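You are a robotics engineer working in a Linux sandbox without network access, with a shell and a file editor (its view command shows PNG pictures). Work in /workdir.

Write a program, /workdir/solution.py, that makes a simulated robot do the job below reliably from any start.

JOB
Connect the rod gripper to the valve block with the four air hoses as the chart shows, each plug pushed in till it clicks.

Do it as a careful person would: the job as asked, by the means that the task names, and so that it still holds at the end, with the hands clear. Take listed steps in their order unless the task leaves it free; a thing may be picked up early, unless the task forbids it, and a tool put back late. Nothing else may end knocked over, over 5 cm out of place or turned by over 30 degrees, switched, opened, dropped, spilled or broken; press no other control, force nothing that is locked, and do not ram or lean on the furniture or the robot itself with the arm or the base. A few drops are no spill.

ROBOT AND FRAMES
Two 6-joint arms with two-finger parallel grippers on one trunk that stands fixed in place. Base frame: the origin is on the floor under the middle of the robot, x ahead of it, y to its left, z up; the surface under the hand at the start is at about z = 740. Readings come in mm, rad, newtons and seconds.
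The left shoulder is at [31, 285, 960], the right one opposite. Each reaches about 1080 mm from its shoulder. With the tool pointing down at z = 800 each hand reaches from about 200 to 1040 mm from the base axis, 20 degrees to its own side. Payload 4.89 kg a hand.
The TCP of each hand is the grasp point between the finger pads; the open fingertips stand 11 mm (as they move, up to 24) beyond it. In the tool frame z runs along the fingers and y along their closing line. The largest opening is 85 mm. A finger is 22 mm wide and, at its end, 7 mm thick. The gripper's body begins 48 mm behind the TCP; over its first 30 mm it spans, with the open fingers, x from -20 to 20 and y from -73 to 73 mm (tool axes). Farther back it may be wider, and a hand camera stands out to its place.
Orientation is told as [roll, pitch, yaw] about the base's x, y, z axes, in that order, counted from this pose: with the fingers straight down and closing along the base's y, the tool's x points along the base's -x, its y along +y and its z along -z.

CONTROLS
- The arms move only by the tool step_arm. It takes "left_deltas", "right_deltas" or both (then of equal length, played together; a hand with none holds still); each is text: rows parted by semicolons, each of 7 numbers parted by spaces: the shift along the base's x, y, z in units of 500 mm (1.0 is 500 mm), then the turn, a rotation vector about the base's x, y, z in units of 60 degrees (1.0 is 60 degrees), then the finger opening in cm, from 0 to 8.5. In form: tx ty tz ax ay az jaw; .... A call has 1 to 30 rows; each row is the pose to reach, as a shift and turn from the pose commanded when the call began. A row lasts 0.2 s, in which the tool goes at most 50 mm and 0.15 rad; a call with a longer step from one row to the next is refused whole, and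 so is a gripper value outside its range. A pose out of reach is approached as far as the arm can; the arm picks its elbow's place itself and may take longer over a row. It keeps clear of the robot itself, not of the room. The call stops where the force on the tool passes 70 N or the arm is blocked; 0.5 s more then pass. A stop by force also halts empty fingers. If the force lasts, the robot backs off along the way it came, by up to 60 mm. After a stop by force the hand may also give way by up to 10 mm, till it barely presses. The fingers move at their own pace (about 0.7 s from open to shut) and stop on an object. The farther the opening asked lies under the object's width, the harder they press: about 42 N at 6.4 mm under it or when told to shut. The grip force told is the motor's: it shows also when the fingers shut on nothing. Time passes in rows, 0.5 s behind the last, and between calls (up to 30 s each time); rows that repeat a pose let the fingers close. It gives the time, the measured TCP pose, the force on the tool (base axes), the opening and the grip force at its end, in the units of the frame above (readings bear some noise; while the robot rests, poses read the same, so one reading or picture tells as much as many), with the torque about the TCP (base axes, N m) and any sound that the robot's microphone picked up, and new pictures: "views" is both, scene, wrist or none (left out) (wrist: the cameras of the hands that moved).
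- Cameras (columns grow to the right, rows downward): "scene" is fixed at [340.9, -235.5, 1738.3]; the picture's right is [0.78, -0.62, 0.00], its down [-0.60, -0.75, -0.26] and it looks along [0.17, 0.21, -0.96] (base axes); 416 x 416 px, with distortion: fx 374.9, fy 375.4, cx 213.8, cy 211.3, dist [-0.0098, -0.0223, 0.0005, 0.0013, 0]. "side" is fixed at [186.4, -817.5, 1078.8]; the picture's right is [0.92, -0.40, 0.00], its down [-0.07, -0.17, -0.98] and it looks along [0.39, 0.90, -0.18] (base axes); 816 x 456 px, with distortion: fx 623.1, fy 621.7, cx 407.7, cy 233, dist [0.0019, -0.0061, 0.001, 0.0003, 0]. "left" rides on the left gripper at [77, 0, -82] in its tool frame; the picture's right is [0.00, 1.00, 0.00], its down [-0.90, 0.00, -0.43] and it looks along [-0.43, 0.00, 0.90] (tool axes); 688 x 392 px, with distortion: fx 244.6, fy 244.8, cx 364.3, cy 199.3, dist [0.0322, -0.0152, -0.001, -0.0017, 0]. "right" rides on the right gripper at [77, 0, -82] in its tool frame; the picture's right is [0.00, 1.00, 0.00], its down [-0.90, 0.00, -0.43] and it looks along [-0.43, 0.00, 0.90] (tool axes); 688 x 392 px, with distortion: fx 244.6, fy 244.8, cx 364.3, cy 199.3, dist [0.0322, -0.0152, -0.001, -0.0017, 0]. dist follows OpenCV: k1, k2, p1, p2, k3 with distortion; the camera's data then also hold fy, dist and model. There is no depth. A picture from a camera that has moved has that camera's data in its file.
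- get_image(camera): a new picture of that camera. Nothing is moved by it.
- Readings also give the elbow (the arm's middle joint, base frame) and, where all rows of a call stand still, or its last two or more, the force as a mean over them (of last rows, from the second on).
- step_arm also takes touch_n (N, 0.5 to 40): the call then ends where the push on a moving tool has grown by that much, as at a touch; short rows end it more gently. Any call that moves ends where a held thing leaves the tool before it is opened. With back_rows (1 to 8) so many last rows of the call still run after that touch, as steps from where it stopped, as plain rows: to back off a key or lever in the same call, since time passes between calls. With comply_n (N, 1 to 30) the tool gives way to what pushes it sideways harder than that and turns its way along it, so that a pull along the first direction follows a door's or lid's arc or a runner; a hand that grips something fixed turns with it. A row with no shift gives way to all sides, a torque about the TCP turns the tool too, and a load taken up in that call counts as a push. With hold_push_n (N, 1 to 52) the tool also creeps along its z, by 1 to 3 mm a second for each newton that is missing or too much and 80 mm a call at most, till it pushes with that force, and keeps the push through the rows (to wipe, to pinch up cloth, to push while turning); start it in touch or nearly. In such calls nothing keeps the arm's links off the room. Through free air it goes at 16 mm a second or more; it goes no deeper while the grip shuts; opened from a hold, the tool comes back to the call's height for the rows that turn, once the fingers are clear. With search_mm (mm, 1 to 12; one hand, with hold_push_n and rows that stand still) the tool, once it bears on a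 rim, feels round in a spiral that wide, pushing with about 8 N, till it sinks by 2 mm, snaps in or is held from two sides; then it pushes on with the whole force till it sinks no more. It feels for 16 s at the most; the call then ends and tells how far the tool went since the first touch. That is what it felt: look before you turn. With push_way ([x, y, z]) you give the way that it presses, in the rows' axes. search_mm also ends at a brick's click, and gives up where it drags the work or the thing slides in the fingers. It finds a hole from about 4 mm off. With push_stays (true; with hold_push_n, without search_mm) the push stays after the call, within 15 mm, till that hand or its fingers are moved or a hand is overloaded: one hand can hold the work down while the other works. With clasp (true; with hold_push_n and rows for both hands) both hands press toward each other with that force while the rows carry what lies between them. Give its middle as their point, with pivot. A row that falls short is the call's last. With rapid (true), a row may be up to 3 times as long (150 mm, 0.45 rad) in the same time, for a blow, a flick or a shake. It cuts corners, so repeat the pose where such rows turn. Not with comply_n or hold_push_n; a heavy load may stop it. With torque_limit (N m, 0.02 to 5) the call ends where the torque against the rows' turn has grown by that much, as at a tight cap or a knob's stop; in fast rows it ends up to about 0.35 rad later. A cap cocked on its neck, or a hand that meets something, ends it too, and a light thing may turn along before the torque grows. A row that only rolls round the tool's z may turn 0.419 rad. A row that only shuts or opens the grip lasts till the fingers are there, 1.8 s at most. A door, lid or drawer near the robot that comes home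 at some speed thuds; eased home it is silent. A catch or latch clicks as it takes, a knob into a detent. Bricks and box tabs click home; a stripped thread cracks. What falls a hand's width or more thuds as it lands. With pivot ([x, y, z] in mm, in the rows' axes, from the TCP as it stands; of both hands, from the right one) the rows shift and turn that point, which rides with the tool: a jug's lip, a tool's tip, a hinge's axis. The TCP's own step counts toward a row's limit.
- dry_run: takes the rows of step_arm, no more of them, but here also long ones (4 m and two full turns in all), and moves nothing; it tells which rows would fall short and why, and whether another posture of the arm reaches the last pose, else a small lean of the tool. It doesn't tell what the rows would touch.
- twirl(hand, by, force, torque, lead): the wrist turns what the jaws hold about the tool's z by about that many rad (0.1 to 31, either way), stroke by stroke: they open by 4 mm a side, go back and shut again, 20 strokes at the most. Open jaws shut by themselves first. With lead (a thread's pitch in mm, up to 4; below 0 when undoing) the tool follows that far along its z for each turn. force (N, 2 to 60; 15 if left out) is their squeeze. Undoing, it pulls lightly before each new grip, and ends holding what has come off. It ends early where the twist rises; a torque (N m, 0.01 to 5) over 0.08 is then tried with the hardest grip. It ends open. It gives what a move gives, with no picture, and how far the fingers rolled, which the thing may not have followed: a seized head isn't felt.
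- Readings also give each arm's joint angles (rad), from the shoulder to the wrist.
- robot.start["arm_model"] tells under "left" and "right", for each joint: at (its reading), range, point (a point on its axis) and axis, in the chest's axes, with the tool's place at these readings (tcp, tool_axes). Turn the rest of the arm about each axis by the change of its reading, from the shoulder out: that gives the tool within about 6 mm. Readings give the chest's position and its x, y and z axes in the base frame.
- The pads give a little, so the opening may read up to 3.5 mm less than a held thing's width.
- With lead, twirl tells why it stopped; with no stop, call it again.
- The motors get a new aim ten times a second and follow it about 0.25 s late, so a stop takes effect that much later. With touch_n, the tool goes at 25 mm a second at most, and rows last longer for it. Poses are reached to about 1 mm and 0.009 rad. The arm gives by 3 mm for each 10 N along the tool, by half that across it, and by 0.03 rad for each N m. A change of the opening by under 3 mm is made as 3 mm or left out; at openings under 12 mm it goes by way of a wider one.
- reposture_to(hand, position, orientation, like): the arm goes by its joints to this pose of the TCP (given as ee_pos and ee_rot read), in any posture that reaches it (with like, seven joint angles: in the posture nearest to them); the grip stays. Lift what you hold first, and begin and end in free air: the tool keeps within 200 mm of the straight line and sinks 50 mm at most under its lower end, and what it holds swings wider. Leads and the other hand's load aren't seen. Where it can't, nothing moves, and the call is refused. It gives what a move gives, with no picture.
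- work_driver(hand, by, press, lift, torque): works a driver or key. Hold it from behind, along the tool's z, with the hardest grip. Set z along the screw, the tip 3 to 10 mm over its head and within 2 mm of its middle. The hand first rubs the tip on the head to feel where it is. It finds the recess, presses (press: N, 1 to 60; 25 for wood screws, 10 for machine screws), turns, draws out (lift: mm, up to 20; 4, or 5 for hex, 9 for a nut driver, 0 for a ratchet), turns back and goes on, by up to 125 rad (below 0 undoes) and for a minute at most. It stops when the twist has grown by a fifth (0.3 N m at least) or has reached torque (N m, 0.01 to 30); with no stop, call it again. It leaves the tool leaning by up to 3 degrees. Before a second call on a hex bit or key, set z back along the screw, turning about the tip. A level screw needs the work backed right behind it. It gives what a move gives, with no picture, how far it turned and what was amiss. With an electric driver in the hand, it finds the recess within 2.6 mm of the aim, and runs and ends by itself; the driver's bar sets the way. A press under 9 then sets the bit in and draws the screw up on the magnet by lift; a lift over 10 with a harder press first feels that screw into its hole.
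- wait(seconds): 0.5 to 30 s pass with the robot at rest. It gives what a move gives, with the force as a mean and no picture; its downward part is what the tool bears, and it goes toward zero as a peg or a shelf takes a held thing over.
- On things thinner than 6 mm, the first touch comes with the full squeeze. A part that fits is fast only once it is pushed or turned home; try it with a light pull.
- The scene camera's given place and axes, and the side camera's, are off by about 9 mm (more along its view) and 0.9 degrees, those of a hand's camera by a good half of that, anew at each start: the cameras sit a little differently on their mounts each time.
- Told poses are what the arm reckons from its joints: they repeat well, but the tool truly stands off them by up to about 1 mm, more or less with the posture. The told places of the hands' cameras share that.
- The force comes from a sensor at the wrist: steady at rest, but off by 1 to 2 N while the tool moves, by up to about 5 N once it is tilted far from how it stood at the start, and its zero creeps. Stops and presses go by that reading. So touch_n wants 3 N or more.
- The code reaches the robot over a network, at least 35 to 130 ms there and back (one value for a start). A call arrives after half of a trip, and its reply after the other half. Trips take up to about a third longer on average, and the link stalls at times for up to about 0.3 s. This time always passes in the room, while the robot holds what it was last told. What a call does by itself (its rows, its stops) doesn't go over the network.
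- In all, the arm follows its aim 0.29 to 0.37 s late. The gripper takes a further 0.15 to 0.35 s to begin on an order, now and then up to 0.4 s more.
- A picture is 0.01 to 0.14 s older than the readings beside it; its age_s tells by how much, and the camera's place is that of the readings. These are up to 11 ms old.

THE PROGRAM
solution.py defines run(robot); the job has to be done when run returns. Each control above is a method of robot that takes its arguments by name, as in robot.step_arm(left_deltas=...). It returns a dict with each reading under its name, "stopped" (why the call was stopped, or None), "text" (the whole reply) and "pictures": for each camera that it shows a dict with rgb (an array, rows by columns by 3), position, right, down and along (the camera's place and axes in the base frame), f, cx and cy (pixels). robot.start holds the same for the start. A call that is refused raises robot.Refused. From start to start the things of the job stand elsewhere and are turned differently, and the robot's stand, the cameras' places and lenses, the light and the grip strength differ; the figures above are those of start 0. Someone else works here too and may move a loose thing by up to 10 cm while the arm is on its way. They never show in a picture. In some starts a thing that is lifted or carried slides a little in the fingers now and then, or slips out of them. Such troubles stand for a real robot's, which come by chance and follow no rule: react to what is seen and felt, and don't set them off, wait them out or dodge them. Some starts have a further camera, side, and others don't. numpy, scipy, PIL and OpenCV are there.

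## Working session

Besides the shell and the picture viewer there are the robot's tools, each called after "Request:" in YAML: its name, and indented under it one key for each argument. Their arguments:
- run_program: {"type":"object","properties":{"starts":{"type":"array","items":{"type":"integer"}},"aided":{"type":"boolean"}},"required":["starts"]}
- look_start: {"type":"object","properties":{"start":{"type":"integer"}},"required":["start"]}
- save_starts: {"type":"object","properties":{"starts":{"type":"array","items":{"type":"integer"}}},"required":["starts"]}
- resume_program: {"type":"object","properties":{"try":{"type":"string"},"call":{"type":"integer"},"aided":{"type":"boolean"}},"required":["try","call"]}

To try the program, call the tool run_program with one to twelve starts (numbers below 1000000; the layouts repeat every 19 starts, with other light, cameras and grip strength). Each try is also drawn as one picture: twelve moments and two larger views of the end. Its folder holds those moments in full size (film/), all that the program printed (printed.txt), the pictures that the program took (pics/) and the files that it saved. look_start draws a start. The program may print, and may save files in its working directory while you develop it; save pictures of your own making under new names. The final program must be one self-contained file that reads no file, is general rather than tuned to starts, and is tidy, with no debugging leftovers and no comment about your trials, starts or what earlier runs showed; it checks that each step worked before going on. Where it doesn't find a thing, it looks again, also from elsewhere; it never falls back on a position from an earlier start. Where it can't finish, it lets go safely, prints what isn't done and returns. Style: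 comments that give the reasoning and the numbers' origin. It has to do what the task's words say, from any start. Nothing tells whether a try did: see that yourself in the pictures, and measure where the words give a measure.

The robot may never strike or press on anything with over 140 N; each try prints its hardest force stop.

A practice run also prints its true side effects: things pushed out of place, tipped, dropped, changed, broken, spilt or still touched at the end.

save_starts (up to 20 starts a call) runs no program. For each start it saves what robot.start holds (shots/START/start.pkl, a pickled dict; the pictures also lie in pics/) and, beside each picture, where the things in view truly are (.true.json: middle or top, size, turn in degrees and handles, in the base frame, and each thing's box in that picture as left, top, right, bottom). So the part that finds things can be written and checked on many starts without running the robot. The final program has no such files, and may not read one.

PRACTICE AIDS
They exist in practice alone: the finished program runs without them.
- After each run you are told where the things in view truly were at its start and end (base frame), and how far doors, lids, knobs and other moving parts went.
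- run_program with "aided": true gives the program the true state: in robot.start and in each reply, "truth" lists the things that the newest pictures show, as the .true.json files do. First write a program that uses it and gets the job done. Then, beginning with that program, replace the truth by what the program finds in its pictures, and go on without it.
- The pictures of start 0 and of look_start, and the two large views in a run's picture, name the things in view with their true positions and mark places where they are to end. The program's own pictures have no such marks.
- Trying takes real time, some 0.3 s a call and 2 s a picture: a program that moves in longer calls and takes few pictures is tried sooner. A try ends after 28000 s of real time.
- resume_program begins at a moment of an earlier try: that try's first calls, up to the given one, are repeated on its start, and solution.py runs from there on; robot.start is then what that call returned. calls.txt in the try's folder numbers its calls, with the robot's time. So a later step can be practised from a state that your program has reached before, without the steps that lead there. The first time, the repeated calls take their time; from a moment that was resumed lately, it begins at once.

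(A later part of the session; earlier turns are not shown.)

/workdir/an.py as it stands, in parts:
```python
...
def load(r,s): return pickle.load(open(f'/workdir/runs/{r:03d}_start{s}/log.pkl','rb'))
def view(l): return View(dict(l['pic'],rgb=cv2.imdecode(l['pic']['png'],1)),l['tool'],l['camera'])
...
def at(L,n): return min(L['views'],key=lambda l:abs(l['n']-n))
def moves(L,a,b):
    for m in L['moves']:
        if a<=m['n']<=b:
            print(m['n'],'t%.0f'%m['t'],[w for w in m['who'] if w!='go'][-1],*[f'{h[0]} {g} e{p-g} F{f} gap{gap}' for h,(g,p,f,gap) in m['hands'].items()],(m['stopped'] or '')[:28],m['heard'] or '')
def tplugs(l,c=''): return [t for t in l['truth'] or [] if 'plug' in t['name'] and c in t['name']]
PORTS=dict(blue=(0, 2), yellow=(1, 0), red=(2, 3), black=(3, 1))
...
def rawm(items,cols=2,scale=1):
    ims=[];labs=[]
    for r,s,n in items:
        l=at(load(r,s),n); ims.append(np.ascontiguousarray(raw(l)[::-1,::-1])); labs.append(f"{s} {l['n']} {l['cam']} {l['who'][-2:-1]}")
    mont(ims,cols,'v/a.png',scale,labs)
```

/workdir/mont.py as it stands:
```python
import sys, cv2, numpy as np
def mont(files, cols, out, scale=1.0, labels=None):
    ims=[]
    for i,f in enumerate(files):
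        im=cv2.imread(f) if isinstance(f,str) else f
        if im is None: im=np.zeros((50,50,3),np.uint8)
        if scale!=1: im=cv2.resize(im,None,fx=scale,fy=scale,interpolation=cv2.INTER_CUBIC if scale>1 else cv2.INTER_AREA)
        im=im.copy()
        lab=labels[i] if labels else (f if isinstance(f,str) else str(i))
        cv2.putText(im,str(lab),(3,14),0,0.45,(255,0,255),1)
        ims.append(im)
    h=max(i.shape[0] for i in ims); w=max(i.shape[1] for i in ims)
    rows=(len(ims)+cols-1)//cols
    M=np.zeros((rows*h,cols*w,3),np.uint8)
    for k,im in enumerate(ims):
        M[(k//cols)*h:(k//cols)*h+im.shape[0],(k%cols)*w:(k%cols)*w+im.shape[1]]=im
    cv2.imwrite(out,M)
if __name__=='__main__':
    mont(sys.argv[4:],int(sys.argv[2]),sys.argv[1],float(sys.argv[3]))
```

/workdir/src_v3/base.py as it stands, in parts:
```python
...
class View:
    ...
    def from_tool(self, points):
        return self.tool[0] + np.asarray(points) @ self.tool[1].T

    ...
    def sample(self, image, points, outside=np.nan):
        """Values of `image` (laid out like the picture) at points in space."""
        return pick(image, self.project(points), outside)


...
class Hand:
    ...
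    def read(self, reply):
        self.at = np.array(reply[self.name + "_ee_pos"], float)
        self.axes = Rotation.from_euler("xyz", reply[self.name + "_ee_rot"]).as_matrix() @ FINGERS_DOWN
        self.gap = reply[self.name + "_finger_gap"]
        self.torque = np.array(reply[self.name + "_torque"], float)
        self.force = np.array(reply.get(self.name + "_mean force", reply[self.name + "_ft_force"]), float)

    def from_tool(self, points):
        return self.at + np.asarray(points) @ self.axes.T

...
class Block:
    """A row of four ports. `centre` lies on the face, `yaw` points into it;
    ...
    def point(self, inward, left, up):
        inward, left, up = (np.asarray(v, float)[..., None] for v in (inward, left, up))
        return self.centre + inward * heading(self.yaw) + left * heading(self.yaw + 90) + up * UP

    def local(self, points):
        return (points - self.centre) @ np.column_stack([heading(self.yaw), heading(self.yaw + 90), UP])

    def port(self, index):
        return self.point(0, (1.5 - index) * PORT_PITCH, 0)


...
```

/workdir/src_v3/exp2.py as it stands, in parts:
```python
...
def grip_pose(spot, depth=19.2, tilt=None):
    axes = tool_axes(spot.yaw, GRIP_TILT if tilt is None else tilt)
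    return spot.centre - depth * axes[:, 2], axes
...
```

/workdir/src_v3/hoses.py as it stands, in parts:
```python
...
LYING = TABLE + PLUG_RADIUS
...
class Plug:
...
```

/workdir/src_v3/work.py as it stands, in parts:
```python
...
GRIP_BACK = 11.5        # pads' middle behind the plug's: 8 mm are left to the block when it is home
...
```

View /workdir/v/a.png

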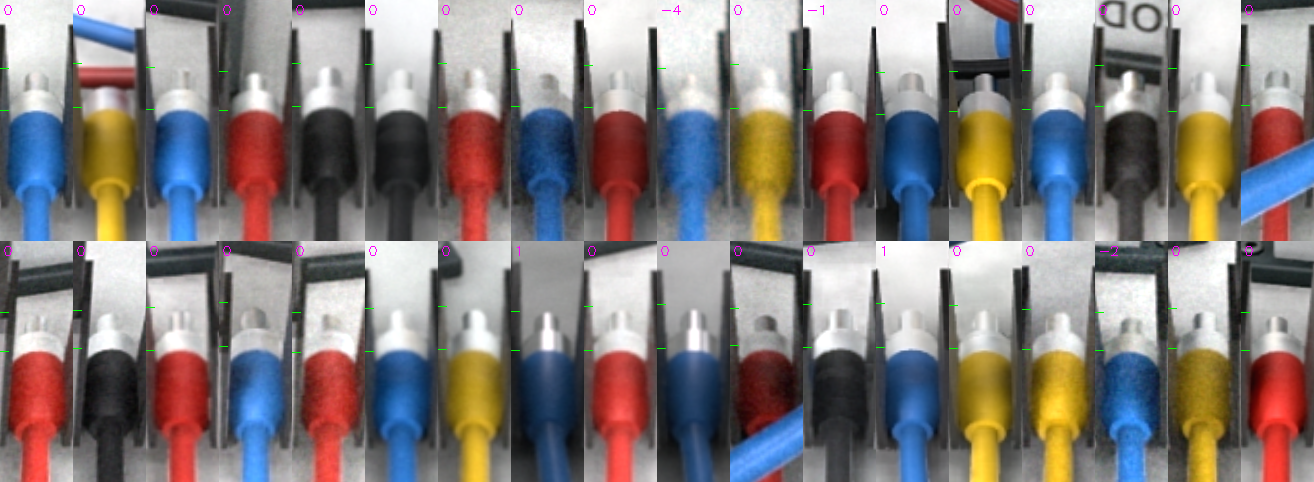

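```bash
cd /workdir && python3 - <<'E'
exec(open('an.py').read())
L=load(13,1); moves(L,66,78)
for n in (68,80,): l=at(L,n); print(l['n'],l['who'],[(t['centre'],t['yaw']+90,t['tilt']) for t in tplugs(l,'red')])
L0=load(13,0); print('\n'.join(x[:120] for x in L0['notes'] if 'black' in x and ' port ' not in x)[:1500])
ld=[l['n'] for l in L0['views'] if 'look_down' in l['who']]; print(ld)
rawm([(13,1,69),(13,1,80),(13,1,150),(13,1,278),(13,0,ld[9]),(13,0,ld[11])])
E
```

```text
66 t96 insert r [ 612.1 -220.5  810.9] e[ 0.2 -0.3 -0.2] F[1.  0.  0.7] gap13.5  
67 t97 rise r [ 612.1 -220.5  832. ] e[ 0.  -0.3 -0.9] F[ 0.3  0.1 -0.2] gap13.5  
68 t98 draw_back r [ 595.3 -220.5  832. ] e[ 0.2  0.  -0.5] F[ 0.8 -0.4 -0.1] gap13.5  
69 t99 lay_down r [ 595.3 -220.5  852. ] e[-0.2 -0.4  0.1] F[-0.8  0.3 -0.6] gap13.5  
71 t102 lay_down r [ 525.3 -190.5  832. ] e[ 0.6 -0.3 -0.2] F[ 0.4 -0.1  0.5] gap13.5  
72 t103 lay_down r [ 525.3 -190.5  785.2] e[ 3.3 -1.1  6.4] F[ 5.9 -3.7 15.1] gap13.5  
73 t105 lay_down r [ 525.3 -190.5  766.2] e[ 4.4 -1.2 24.5] F[ 0.1 -1.4  9.7] gap13.5 stopped in row 5 (right hand 
74 t108 let_go r [ 529.7 -191.7  790.7] e[-0.3  0.5  2.1] F[ 0.1 -0.1  0.9] gap24.7  
75 t109 let_go r [ 529.4 -191.2  837.8] e[-0.6 -0.2 -3.3] F[ 0.4 -0.4 -0.1] gap24.7  
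76 t110 rise l [633.7  42.8 930. ] e[ 0.4 -0.4  0.1] F[-0.4  0.5 -0.9] gap24.7  
77 t111 rise r [ 529.4 -191.2  930. ] e[-1.2 -0.2 -2.8] F[ 0.  -0.3 -0.1] gap24.7  
78 t113 overview l [584.9 109.9 981. ] e[ 0.1 -0.5 -0.3] F[ 0.  -0.4 -0.5] gap85.3 r [ 585.3 -210.1  981. ] e[-0.4  0.3 -3.3] F[-1.1  0.6 -0.2] gap85.3  
70 ['plug_in', 'lay_down', 'ground'] [([657.0, 42.0, 786.0], 1.0, 90), ([594.0, -221.0, 832.0], -1.0, 155)]
80 ['work', 'overview', 'ground'] [([657.0, 42.0, 786.0], 1.0, 90), ([526.0, -213.0, 775.0], -47.0, 146)]
21 t22 hose blue (552.8 -92.1 10 s0.93) (552.5 -45.2 6 s0.93) {'red': 70, 'yellow': 247, 'blue': 168, 'black': 251}
67 t90 hose red (568.5 40.1 -21 s0.94) (554.5 0.8 -20 s0.93) {'red': 221, 'yellow': 247, 'black': 164}
113 t157 hose yellow (622.6 176.2 -14 s0.93) (633.7 216.6 -15 s0.92) {'yellow': 397, 'black': 700}
177 t255 hose black (619.7 -276.6 -39 s0.97) (641.9 -234.3 -35 s0.73) {'black': 850}
180 t263 plug black left (621.0 -276.5 -39 s0.96) 4.69 0.00 22.00
180 t263 pull black left (621.0 -276.5 -39 s0.96) 3 14.00 [-35.0, -45.0, 0.0]
195 t287 plug black left (579.5 -323.0 -49 s0.96) 4.79 0.00 22.00
199 t293 hover black (579.5 -323.0 -49 s0.96) (579.6 -323.8 -52 s0.94) 0.99 0.43
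202 t299 held black left tiperr[0.4 0.3] pitch 1 740.10 14.00
207 t306 plug black right (640.9 -234.5 -35 s0.80) -4.00 -0.75 18.50
210 t311 before black left tiperr[0.6 1.5] pitch 2
224 t329 hose black (636.6 -230.0 -33 s0.89) {'black': 1000}
226 t334 plug black right (636.6 -230.4 -34 s0.40) -4.00 -0.75 18.50
232 t340 hose black (636.8 -229.8 -33 s0.87) {'black': 1150}
234 t344 plug black right (637.5 -231.3 -34 s0.40) -4.00 -0.75 18.50
240 t351 hose black (636.3 -230.3 -33 s0.88) {'black': 1300}
242 t355 plug black right (637.3 -231.4 -34 s0.41) -4.00 -0.75 18.50
248 t361 hose black (636.4 -230.0 -33 s0.87) {'black': 1450}
250 t365 plug black right (637.6 -230.8 -33 s0.39) -4.00 -0.75 18.50
256 t372 hose black (636.7 -229.5 -34 s0.87) {'black': 1600}
258 t376 plug black right (637.2 -230.7 -34
[24, 35, 70, 81, 116, 128, 141, 180, 195, 207, 226, 234, 242, 250, 258, 266, 274, 282, 290, 298, 306, 312, 320, 329, 338, 347]
```

View /workdir/v/a.png

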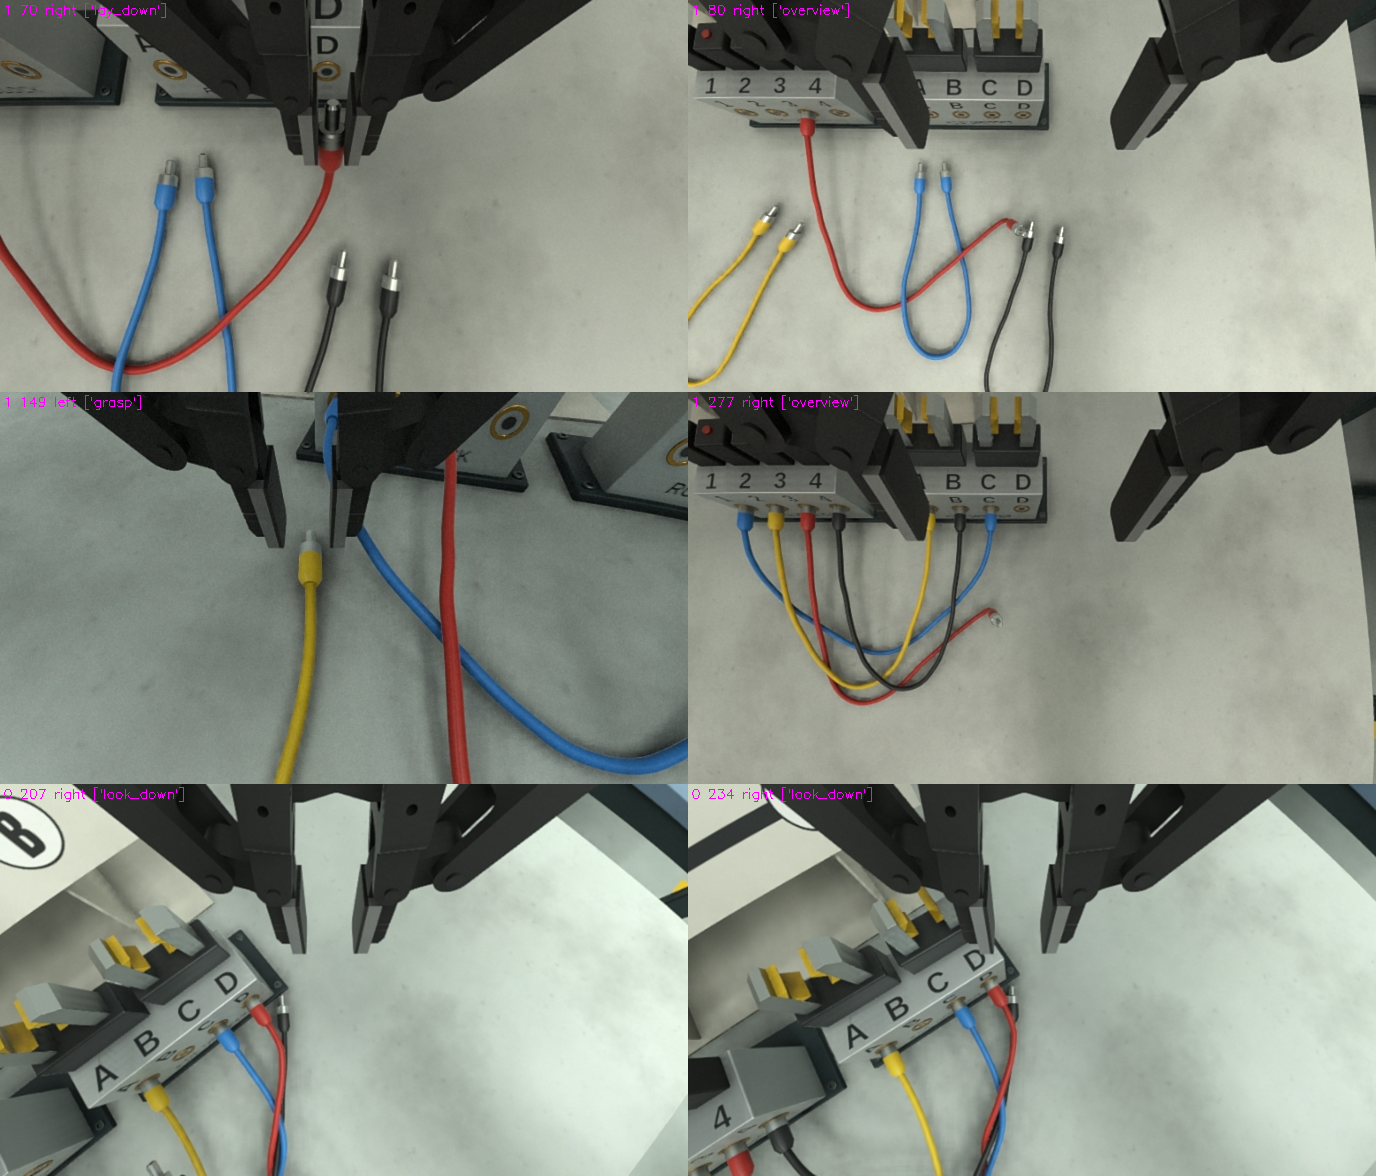

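```bash
cd /workdir && cat > inh4.py <<'E'
exec(open('/workdir/an.py').read())
S=pickle.load(open('inh.pkl','rb'))
def strip(v):
    P=np.stack(np.broadcast_arrays(np.arange(-35,30,0.25)[:,None],np.arange(-6,6.1,0.5),18.),-1)
    return v.sample(v.rgb,v.from_tool(P))
def shifts(a,b):
    out=[]
    for lo,hi in ((-23,-10),(9,22)):
        i,j=int((lo+35)*4),int((hi+35)*4)
        la,lb=np.log(a+0.1),np.log(b+0.1)
        m=cv2.matchTemplate(lb[i-30:j+30],la[i:j],cv2.TM_CCOEFF_NORMED)[:,0]
        out+= [(m.argmax()-30)/4,m.max()]
    return out
ref={};R=[]
for l in S:
    k=(l['run'],l['start'],l['cam'])
    if l['tag']=='held': ref[k]=l
    elif k in ref:
        h=ref.pop(k); a,b=strip(view(h)),strip(view(l))
        R.append((l['run'],l['start'],l['n'],l['colour'],l['pitch']-h['pitch'],(l['c']-h['c'])[[0,2]],*shifts(a,b),a,b))
R.sort(key=lambda r:-(abs(r[6])+abs(r[8])))
for r in R[:22]: print(*r[:6],'front %.2f (%.2f) rear %.2f (%.2f)'%r[6:10])
print(len(R),[(r[1],r[2],r[4],r[6],r[8]) for r in R[22:] if abs(r[4])>=5])
mont([np.ascontiguousarray(np.clip(cv2.resize(np.hstack(r[10:12]),None,fx=2,fy=1)*200,0,255).astype(np.uint8)[...,::-1]) for r in R[:13]],13,'v/a.png',1)
E
python3 inh4.py
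```

```text
12 9 354 yellow 0 [-0.5  0.1] front 1.00 (0.79) rear -7.50 (0.56)
13 15 160 blue 0 [-0. -1.] front 0.75 (0.70) rear -7.50 (0.59)
12 15 111 blue 1 [-0.4  0.3] front 0.75 (0.82) rear -7.25 (0.69)
12 17 184 yellow 0 [0.2 0.7] front 0.50 (0.89) rear -7.50 (0.67)
12 4 74 blue 1 [-0.2  0.4] front 0.50 (0.85) rear -7.50 (0.53)
12 7 109 blue 1 [ 0.6 -0.3] front 0.50 (0.86) rear -7.50 (0.39)
12 16 352 yellow 0 [-1.  -0.5] front 0.25 (0.89) rear -7.50 (0.65)
12 7 100 blue 0 [ 0.4 -0.6] front 0.25 (0.93) rear -7.50 (0.60)
13 1 56 red 26 [2.9 1. ] front 5.50 (0.93) rear 2.25 (0.65)
13 15 133 blue 0 [0.8 0.4] front 1.25 (0.77) rear -6.50 (0.69)
12 16 273 black 0 [-0.3  0.1] front 0.25 (0.89) rear -7.25 (0.89)
13 17 174 blue 2 [ 0.2 -0.3] front 0.00 (0.84) rear -7.50 (0.62)
13 4 60 blue 0 [ 0.2 -0.3] front 0.25 (0.92) rear -7.25 (0.60)
13 4 119 red 0 [-0.2 -0. ] front 0.25 (0.90) rear -7.00 (0.61)
12 18 145 red 1 [ 0.1 -0.5] front 0.25 (0.92) rear -6.75 (0.73)
12 4 64 blue 0 [0.6 0.2] front 1.00 (0.82) rear -6.00 (0.72)
12 4 319 red 0 [-0.4 -0.7] front 0.25 (0.95) rear -6.75 (0.76)
12 7 49 red 0 [-0.6  0.4] front 0.25 (0.95) rear -6.50 (0.64)
12 7 381 yellow 0 [-0.2  0.1] front 0.75 (0.90) rear -6.00 (0.72)
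12 8 379 yellow 2 [-1.5 -0.7] front 0.50 (0.83) rear -6.25 (0.67)
13 4 50 blue 0 [-0.3  0.6] front 1.00 (0.83) rear -5.75 (0.73)
13 4 155 yellow 0 [-0.4 -0.2] front 0.25 (0.92) rear -6.50 (0.68)
179 [(2, 122, 6, np.float64(-0.5), np.float64(-3.75)), (12, 105, 19, np.float64(1.5), np.float64(1.75)), (2, 167, 28, np.float64(2.5), np.float64(0.25)), (17, 149, 5, np.float64(0.0), np.float64(-1.75)), (6, 253, 6, np.float64(0.0), np.float64(-0.5))]
```

View /workdir/v/a.png

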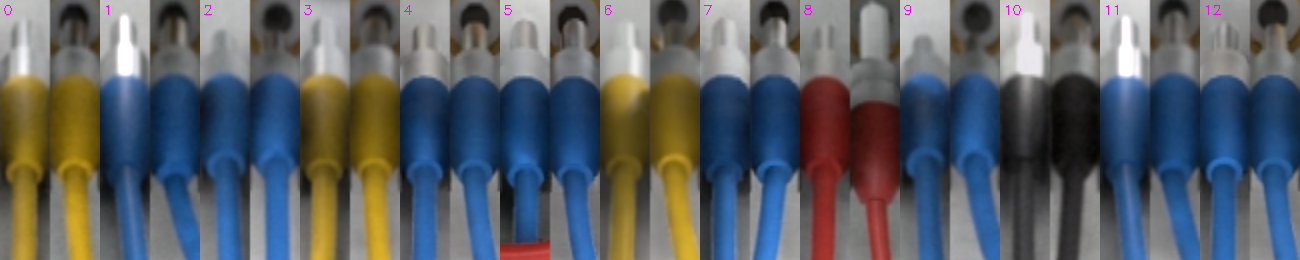

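```bash
cd /workdir && cat > inh5.py <<'E'
exec(open('/workdir/an.py').read())
S=[l for l in pickle.load(open('inh.pkl','rb')) if l['tag']=='before']
ims=[];P=[]
for l in S:
    v=view(l); r=l['cam']=='right'; b=Block(*l['blocks'][r]); port=b.port(PORTS[l['colour']][r])
    h=np.arange(9,-26,-0.2); y=np.arange(-8,8.1,0.2)
    im=v.sample(v.rgb,port-b.centre+b.point(0,y[None],h[:,None]))
    def onface(p):
        p=b.local(v.from_tool(p)); e=b.local(v.at); return (e+(p-e)*(0-e[0])/(p[0]-e[0]))[2]-b.local(port)[2]
    n=np.cross(l['u'],[0,1,0]); n*=-np.sign(n[2])
    P.append((l,im,onface(l['c']+21*l['u']+3.5*n),onface(l['c']-l['u']+7*n)))
pickle.dump(P,open('face.pkl','wb'))
sel=P[::3][:48]
for l,im,a,e in sel:
    o=np.clip(im*230/np.percentile(im,99),0,255).astype(np.uint8)[...,::-1].copy()
    for t in(a,e): k=int((9-t)*5); cv2.line(o,(0,k),(8,k),(0,255,0))
    ims.append(o)
mont(ims,16,'v/a.png',1,[str(r[0]['pitch']) for r in sel])
E
python3 inh5.py
```

```text
(no output)
```

View /workdir/v/a.png

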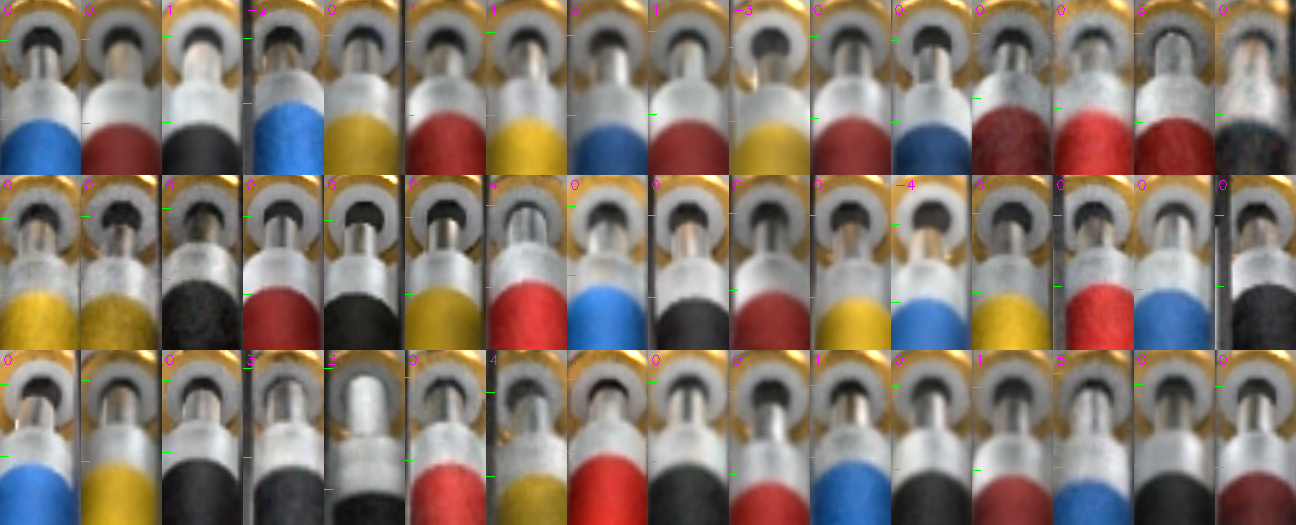

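```bash
cd /workdir && cat > inh6.py <<'E'
exec(open('/workdir/an.py').read())
P=pickle.load(open('face.pkl','rb'))
h=np.arange(9,-26,-0.2); y=np.arange(-8,8.1,0.2)
R=[]
for l,im,a,e in P:
    prof=ndimage.gaussian_filter1d(im[:,abs(y)<1.5].mean((1,2)),1.5)
    field=np.median(im[(h>-2)&(h<4)][:,(abs(y)>5.2)&(abs(y)<6.5)].mean(2))
    ins=np.flatnonzero(abs(h)<3.6); k=ins[prof[ins].argmin()]
    g=np.gradient(np.log(prof)); w=np.flatnonzero((h<=h[k])&(h>-5)); t=h[w[g[w].argmax()]]
    low=ndimage.gaussian_filter1d(im[:,abs(y)<2.5].min(2).mean(1),2.5); g=np.gradient(low); w=np.flatnonzero(h<-8); ed=h[w[g[w].argmin()]]
    R.append((l['pitch'],prof[k]/field,t,a,ed,e,l['start'],l['n'],l['run']))
R=np.array(R); ok=R[:,1]<0.62
print(len(R),ok.sum(),'dark ratio pct',np.percentile(R[:,1],[5,50,75,90,95]).round(2).tolist())
d=R[ok,2]-R[ok,3]; print('tip',d.mean().round(2),d.std().round(2),abs(d-d.mean()).max().round(2)); d=R[:,4]-R[:,5]; print('edge',d.mean().round(2),d.std().round(2),abs(d-d.mean()).max().round(2))
L=R[ok,2]-R[ok,4]; print('length at pitch');
for p in sorted(set(R[ok,0])): q=L[R[ok,0]==p]; print(int(p),len(q),q.mean().round(2),q.std().round(2),q.min().round(1),q.max().round(1),'true',(R[ok,3]-R[ok,5])[R[ok,0]==p].mean().round(2))
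print('not dark',[(int(r[0]),round(r[1],2),round(r[3],1)) for r in R[~ok].tolist()])
E
python3 inh6.py
```

```text
186 174 dark ratio pct [0.15, 0.23, 0.28, 0.45, 1.01]
tip -1.13 1.22 9.14
edge -0.58 0.88 2.5
length at pitch
-10 1 11.8 0.0 11.8 11.8 true 11.89
-7 1 12.2 0.0 12.2 12.2 true 12.85
-6 1 13.0 0.0 13.0 13.0 true 13.43
-5 1 13.4 0.0 13.4 13.4 true 13.69
-4 5 13.84 1.28 11.4 15.2 true 14.33
-3 4 13.9 0.5 13.2 14.6 true 14.53
-2 5 13.64 0.54 12.6 14.2 true 14.09
-1 1 14.8 0.0 14.8 14.8 true 15.58
0 121 14.96 1.19 10.2 17.4 true 15.36
1 17 14.78 1.8 9.2 16.8 true 15.77
2 4 15.8 0.99 14.2 16.8 true 16.2
3 1 9.4 0.0 9.4 9.4 true 17.83
4 5 15.72 0.92 15.0 17.4 true 16.74
5 2 17.9 0.9 17.0 18.8 true 18.42
6 2 16.7 0.7 16.0 17.4 true 17.25
7 3 17.33 0.81 16.2 18.0 true 18.06
not dark [(0, 0.85, 2.3), (23, 1.84, 4.5), (19, 2.11, 7.8), (21, 1.91, 12.3), (21, 1.85, 5.3), (21, 1.48, 15.3), (7, 1.21, 5.5), (7, 1.35, 10.1), (28, 2.21, 10.4), (6, 1.03, 4.3), (7, 1.73, 8.0), (3, 0.95, 4.4)]
```

```bash
cd /workdir && cat > inh7.py <<'E'
exec(open('/workdir/an.py').read())
P=pickle.load(open('face.pkl','rb'))
h=np.arange(9,-26,-0.2); y=np.arange(-8,8.1,0.2)
at0,ax0=grip_pose(Plug([-GRIP_BACK,0,LYING],0))
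def edges(im):
    prof=im[:,abs(y)<1.6].mean((1,2))
    field=np.median(im[(h>-2)&(h<4)][:,(abs(y)>5.2)&(abs(y)<6.5)].mean(2))
    ins=np.flatnonzero((h<3.6)&(h>-1)); k=ins[prof[ins].argmin()]
    if prof[k]>0.55*field: return None,None
    # first clear rise, then the half-way level of that step
    j=k+np.argmax(prof[k:]>prof[k]+0.16*field)
    top=prof[j:j+8].max(); j=k+np.argmax(prof[k:]>(prof[k]+top)/2)
    low=ndimage.gaussian_filter1d(im[:,abs(y)<2.5].min(2).mean(1),2.5); g=np.gradient(low); w=np.flatnonzero(h<-8)
    return h[j],h[w[g[w].argmin()]]
R=[];bad=[]
for l,im,a,e in P:
    t,ed=edges(im)
    if t is None: continue
    v=view(l); r=l['cam']=='right'; b=Block(*l['blocks'][r]); port=b.port(PORTS[l['colour']][r]); eye=b.local(v.at)
    def pts(x):
        u=np.array([np.cos(np.radians(x[2])),0,np.sin(np.radians(x[2]))]); n=np.cross(u,[0,1,0])
        g=np.array([-GRIP_BACK+x[0],0,LYING+x[1]])
        return (np.array([g+(GRIP_BACK+20.3)*u+3*n,g+(GRIP_BACK-1.3)*u+6.8*n,g+(GRIP_BACK+21)*u])-at0)@ax0
    def feat(x):
        p=b.local(v.from_tool(pts(x)[:2])); return (eye+(p-eye)*(eye[0]/(eye[0]-p[:,:1])))[:,2]
    x=optimize.least_squares(lambda x:[*(feat(x)-[t,ed])/0.4,*(x/[1.5,0.8,10])],[0,0,0]).x
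    tt=l['c']+21*l['u']; tp=np.degrees(np.arcsin((ax0@l['u'])[2]))
    R.append((tp,x[2],*(ax0@(tt-pts(x)[2]))[[0,2]],*(ax0@(tt-l['tip']))[[0,2]],t))
    if abs(x[2]-tp)>3.5: bad.append((im,t,ed,f'{tp:.0f}/{x[2]:.0f}'))
R=np.array(R); d=R[:,1]-R[:,0]
print(len(R),'pitch err',d.mean().round(2),d.std().round(2),d.min().round(1),d.max().round(1),'tip err',R[:,2:6].mean(0).round(2).tolist(),R[:,2:6].std(0).round(2).tolist(),abs(R[:,2:6]).max(0).round(2).tolist())
ims=[]
for im,t,e,_ in bad[:32]:
    o=np.clip(im*230/np.percentile(im,99),0,255).astype(np.uint8)[...,::-1].copy()
    for q in(t,e): k=int((9-q)*5); cv2.line(o,(0,k),(20,k),(0,255,0))
    ims.append(o)
if ims: mont(ims,16,'v/a.png',1,[b[3] for b in bad[:32]])
E
python3 inh7.py
```

```text
173 pitch err -0.73 0.68 -2.4 2.1 tip err [0.3, 0.14, 0.59, 0.47] [0.71, 0.55, 0.91, 0.98] [2.28, 1.78, 2.92, 5.16]
```

View /workdir/v/a.png

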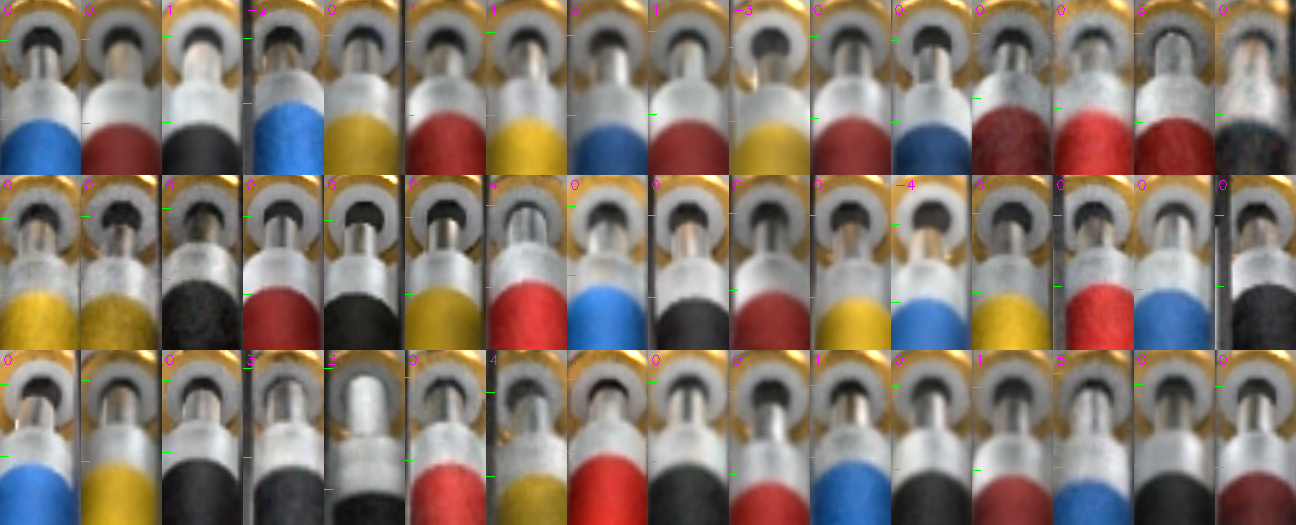

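```bash
cd /workdir && python3 - <<'E'
exec(open('an.py').read())
L=load(13,2); print('\n'.join(x[:130] for x in L['notes'] if 76<=int(x.split()[0])<=100 and 'port' not in x)); moves(L,77,95)
L=load(13,3); print('\n'.join(x[:110] for x in L['notes'] if 281<=int(x.split()[0])<=360 and x.split()[2] in('plug','pull','hose'))); moves(L,346,357)
for s,c in ((12,'black'),(2,'red'),(3,'red'),(18,'yellow')):
    L=load(13,s)
    for l in L['views']:
        if 'lay_down' in l['who']:
            k=[m for m in L['views'] if m['n']>l['n']][1]
            print(s,l['n'],[t['tilt']-90 for t in tplugs(l,c)],'->',[(t['centre'],t['yaw']+90,t['tilt']-90) for t in tplugs(k,c)])
rawm([(13,2,80),(13,2,96),(13,3,296),(13,3,346)])
E
```

```text
76 t106 held blue left tiperr[0.8 -0.2] pitch 0 740.20 13.70
81 t113 plug blue right (436.9 -93.9 -12 s0.81) -4.00 1.25 19.50
81 t113 pull blue right (436.9 -93.9 -12 s0.81) 10 13.00 [-5.0, 55.0, 0.0]
82 !! ['pull_free', 'give_way', 'go'] stopped stopped in row 8 (left hand): the force on the tool passed its limit at 91 N (the re
89 t128 missed -0.20 12.80
94 !! ['travel', 'give_way', 'go'] stopped None heard pop
96 t136 plug blue right (456.9 6.0 -19 s0.97) -4.00 -1.00 19.00
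96 t136 pull blue right (456.9 6.0 -19 s0.97) 3 13.00 [-25.0, -50.0, 0.0]
78 t108 rise l [ 425.2 -121.9  832. ] e[-0.6  0.2  0.3] F[ 0.2 -0.2 -1.1] gap13.7  
79 t110 give_way l [425.2  21.3 832. ] e[ 0.2 -0.8  0. ] F[ 0.2 -1.7 -0.9] gap13.7  
80 t113 travel r [ 477.2 -143.7  930. ] e[-0.5 -0.3 -0.1] F[0.3 0.3 0.4] gap23.9  
82 t116 give_way l [425.2 165.2 832. ] e[ 17.9 -60.3   5.7] F[  8.3 -18.6  -1.6] gap13.7 stopped in row 8 (left hand) 
83 t117 give_way l [443.1 110.2 837.7] e[ 2.1 -4.3  0. ] F[ 13.3 -24.4  -3.7] gap13.7  
84 t120 travel r [359.1 -66.5 930. ] e[-0.4 -0.4 -0.4] F[ 0.4 -0.1 -0.2] gap13.1  
85 t121 travel r [359.1 -66.5 795.2] e[0.4 0.1 0.1] F[ 0.3  0.4 -0.5] gap13.1  
86 t122 pinch r [359.1 -66.5 778.2] e[-0.1  0.1 -0.1] F[-0.2  0.   0.1] gap13.1  
87 t125 pinch r [359.1 -66.5 761.2] e[ 0.1 -0.   3.8] F[-0.2  0.1  0.8] gap13.1 stopped in row 12 (right han 
88 t126 shut r [359.1 -66.5 765.7] e[-0.5  0.1  0.3] F[-0.3 -0.2 -0.2] gap0.0  
89 t128 shut r [359.1 -66.5 765.7] e[-0.4 -0.1  0.2] F[-0.4 -0.2 -0.2] gap12.8  
90 t129 rise r [359.1 -66.5 832. ] e[-0.2 -0.5 -0.3] F[ 0.1 -0.4 -0.8] gap12.8  
91 t131 rise r [359.1 -66.5 930. ] e[-0.5 -0.3 -0.2] F[-0.4  0.  -0.3] gap23.9  
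92 t132 travel r [455.4 -99.8 930. ] e[-0.5 -0.8 -0.1] F[ 0.  -0.2  0.1] gap23.9  
94 t134 give_way l [443.1 157.1 837.7] e[ 0.1 -0.1 -0.8] F[-0.1 -0.6 -0.9] gap14.0  pop
95 t136 travel r [484.4  -7.9 930. ] e[-0.6  0.6  0.2] F[ 0.5  0.  -0.1] gap23.9  
294 t440 hose red (453.1 249.9 5 s0.86) (429.5 221.4 -29 s0.86) {'red': 686}
297 t447 plug red right (426.1 220.4 -27 s0.96) 0.17 -1.00 19.00
297 t447 pull red right (426.1 220.4 -27 s0.96) 11 12.50 [-10.0, 70.0, 0.0]
311 t471 plug red right (421.5 292.3 -23 s0.94) -4.00 -1.00 19.00
311 t471 pull red right (421.5 292.3 -23 s0.94) 5 17.00 [10.0, 65.0, 0.0]
325 t494 plug red right (431.1 356.5 -25 s0.92) -4.00 -1.00 19.00
325 t494 pull red right (431.1 356.5 -25 s0.92) 4 17.00 [-15.0, -55.0, 0.0]
339 t516 plug red right (430.3 311.6 -10 s0.95) -4.00 1.00 19.00
339 t516 pull red right (430.3 311.6 -10 s0.95) 12 13.50 [-5.0, 55.0, 0.0]
351 t535 plug red right (424.8 330.3 -10 s0.88) -4.00 1.25 19.50
351 t535 pull red right (424.8 330.3 -10 s0.88) 11 13.00 [-10.0, 55.0, 0.0]
346 t529 pull_free r [331.1 377.9 783.2] e[  2.8 -35.3  -0.6] F[ 0.9 -0.8 -1.3] gap5.3 fell short 
347 t530 let_go r [333.9 342.6 782.6] e[0.1 0.  0. ] F[ 1.  -0.5 -1.1] gap16.5  
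348 t532 let_go r [334.  342.6 827.6] e[-0.1  0.4  0.5] F[ 1.1  0.1 -1.2] gap16.5  
349 t533 rise r [334.  342.6 930. ] e[  0.1   0.5 -98.9] F[ 1.  -0.1 -1.4] gap24.4 fell short 
350 t535 travel r [451.4 328.8 930. ] e[-0.4 -0.4 -0.2] F[0.6 0.6 0.2] gap24.4  
352 t537 give_way l [535.  695.4 980.9] e[-0.5  0.1  0.4] F[ 0.2  0.  -2.1] gap85.1  
353 t539 travel r [344.4 361.7 930. ] e[-0.3  0.  -0.3] F[ 1.   0.4 -0.9] gap13.2  
354 t540 travel r [344.4 361.7 795.2] e[-0.2 -0.3 18. ] F[ 1.   0.5 -0.9] gap13.2 fell short 
355 t541 rise r [344.2 361.4 930. ] e[0.2 0.3 0. ] F[ 0.5  0.5 -1.2] gap13.2  
356 t542 give_way r [344.2 -12.3 930. ] e[  0.2 314.1  -0.2] F[ 0.9  1.  -1.2] gap13.2 fell short 
357 t545 travel l [477.2 247.7 930. ] e[ 0.7 12.9  0.8] F[-0.4  1.6 -0.8] gap24.1 fell short 
12 120 [1, -1] -> [([707.0, 55.0, 786.0], 0.0, 1), ([689.0, -81.0, 747.0], -22.0, 0)]
2 181 [1, 64] -> [([555.0, 43.0, 786.0], 0.0, 1), ([534.0, -133.0, 747.0], 24.0, 1)]
3 63 [-27, -39] -> [([484.0, -68.0, 748.0], 186.0, 4), ([444.0, -176.0, 747.0], 134.0, 0)]
3 285 [-26, 6] -> [([451.0, 248.0, 749.0], 180.0, 7), ([426.0, 221.0, 747.0], 154.0, 0)]
18 174 [-27, -21] -> [([631.0, -105.0, 747.0], 179.0, 0), ([622.0, -141.0, 748.0], 152.0, -5)]
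```

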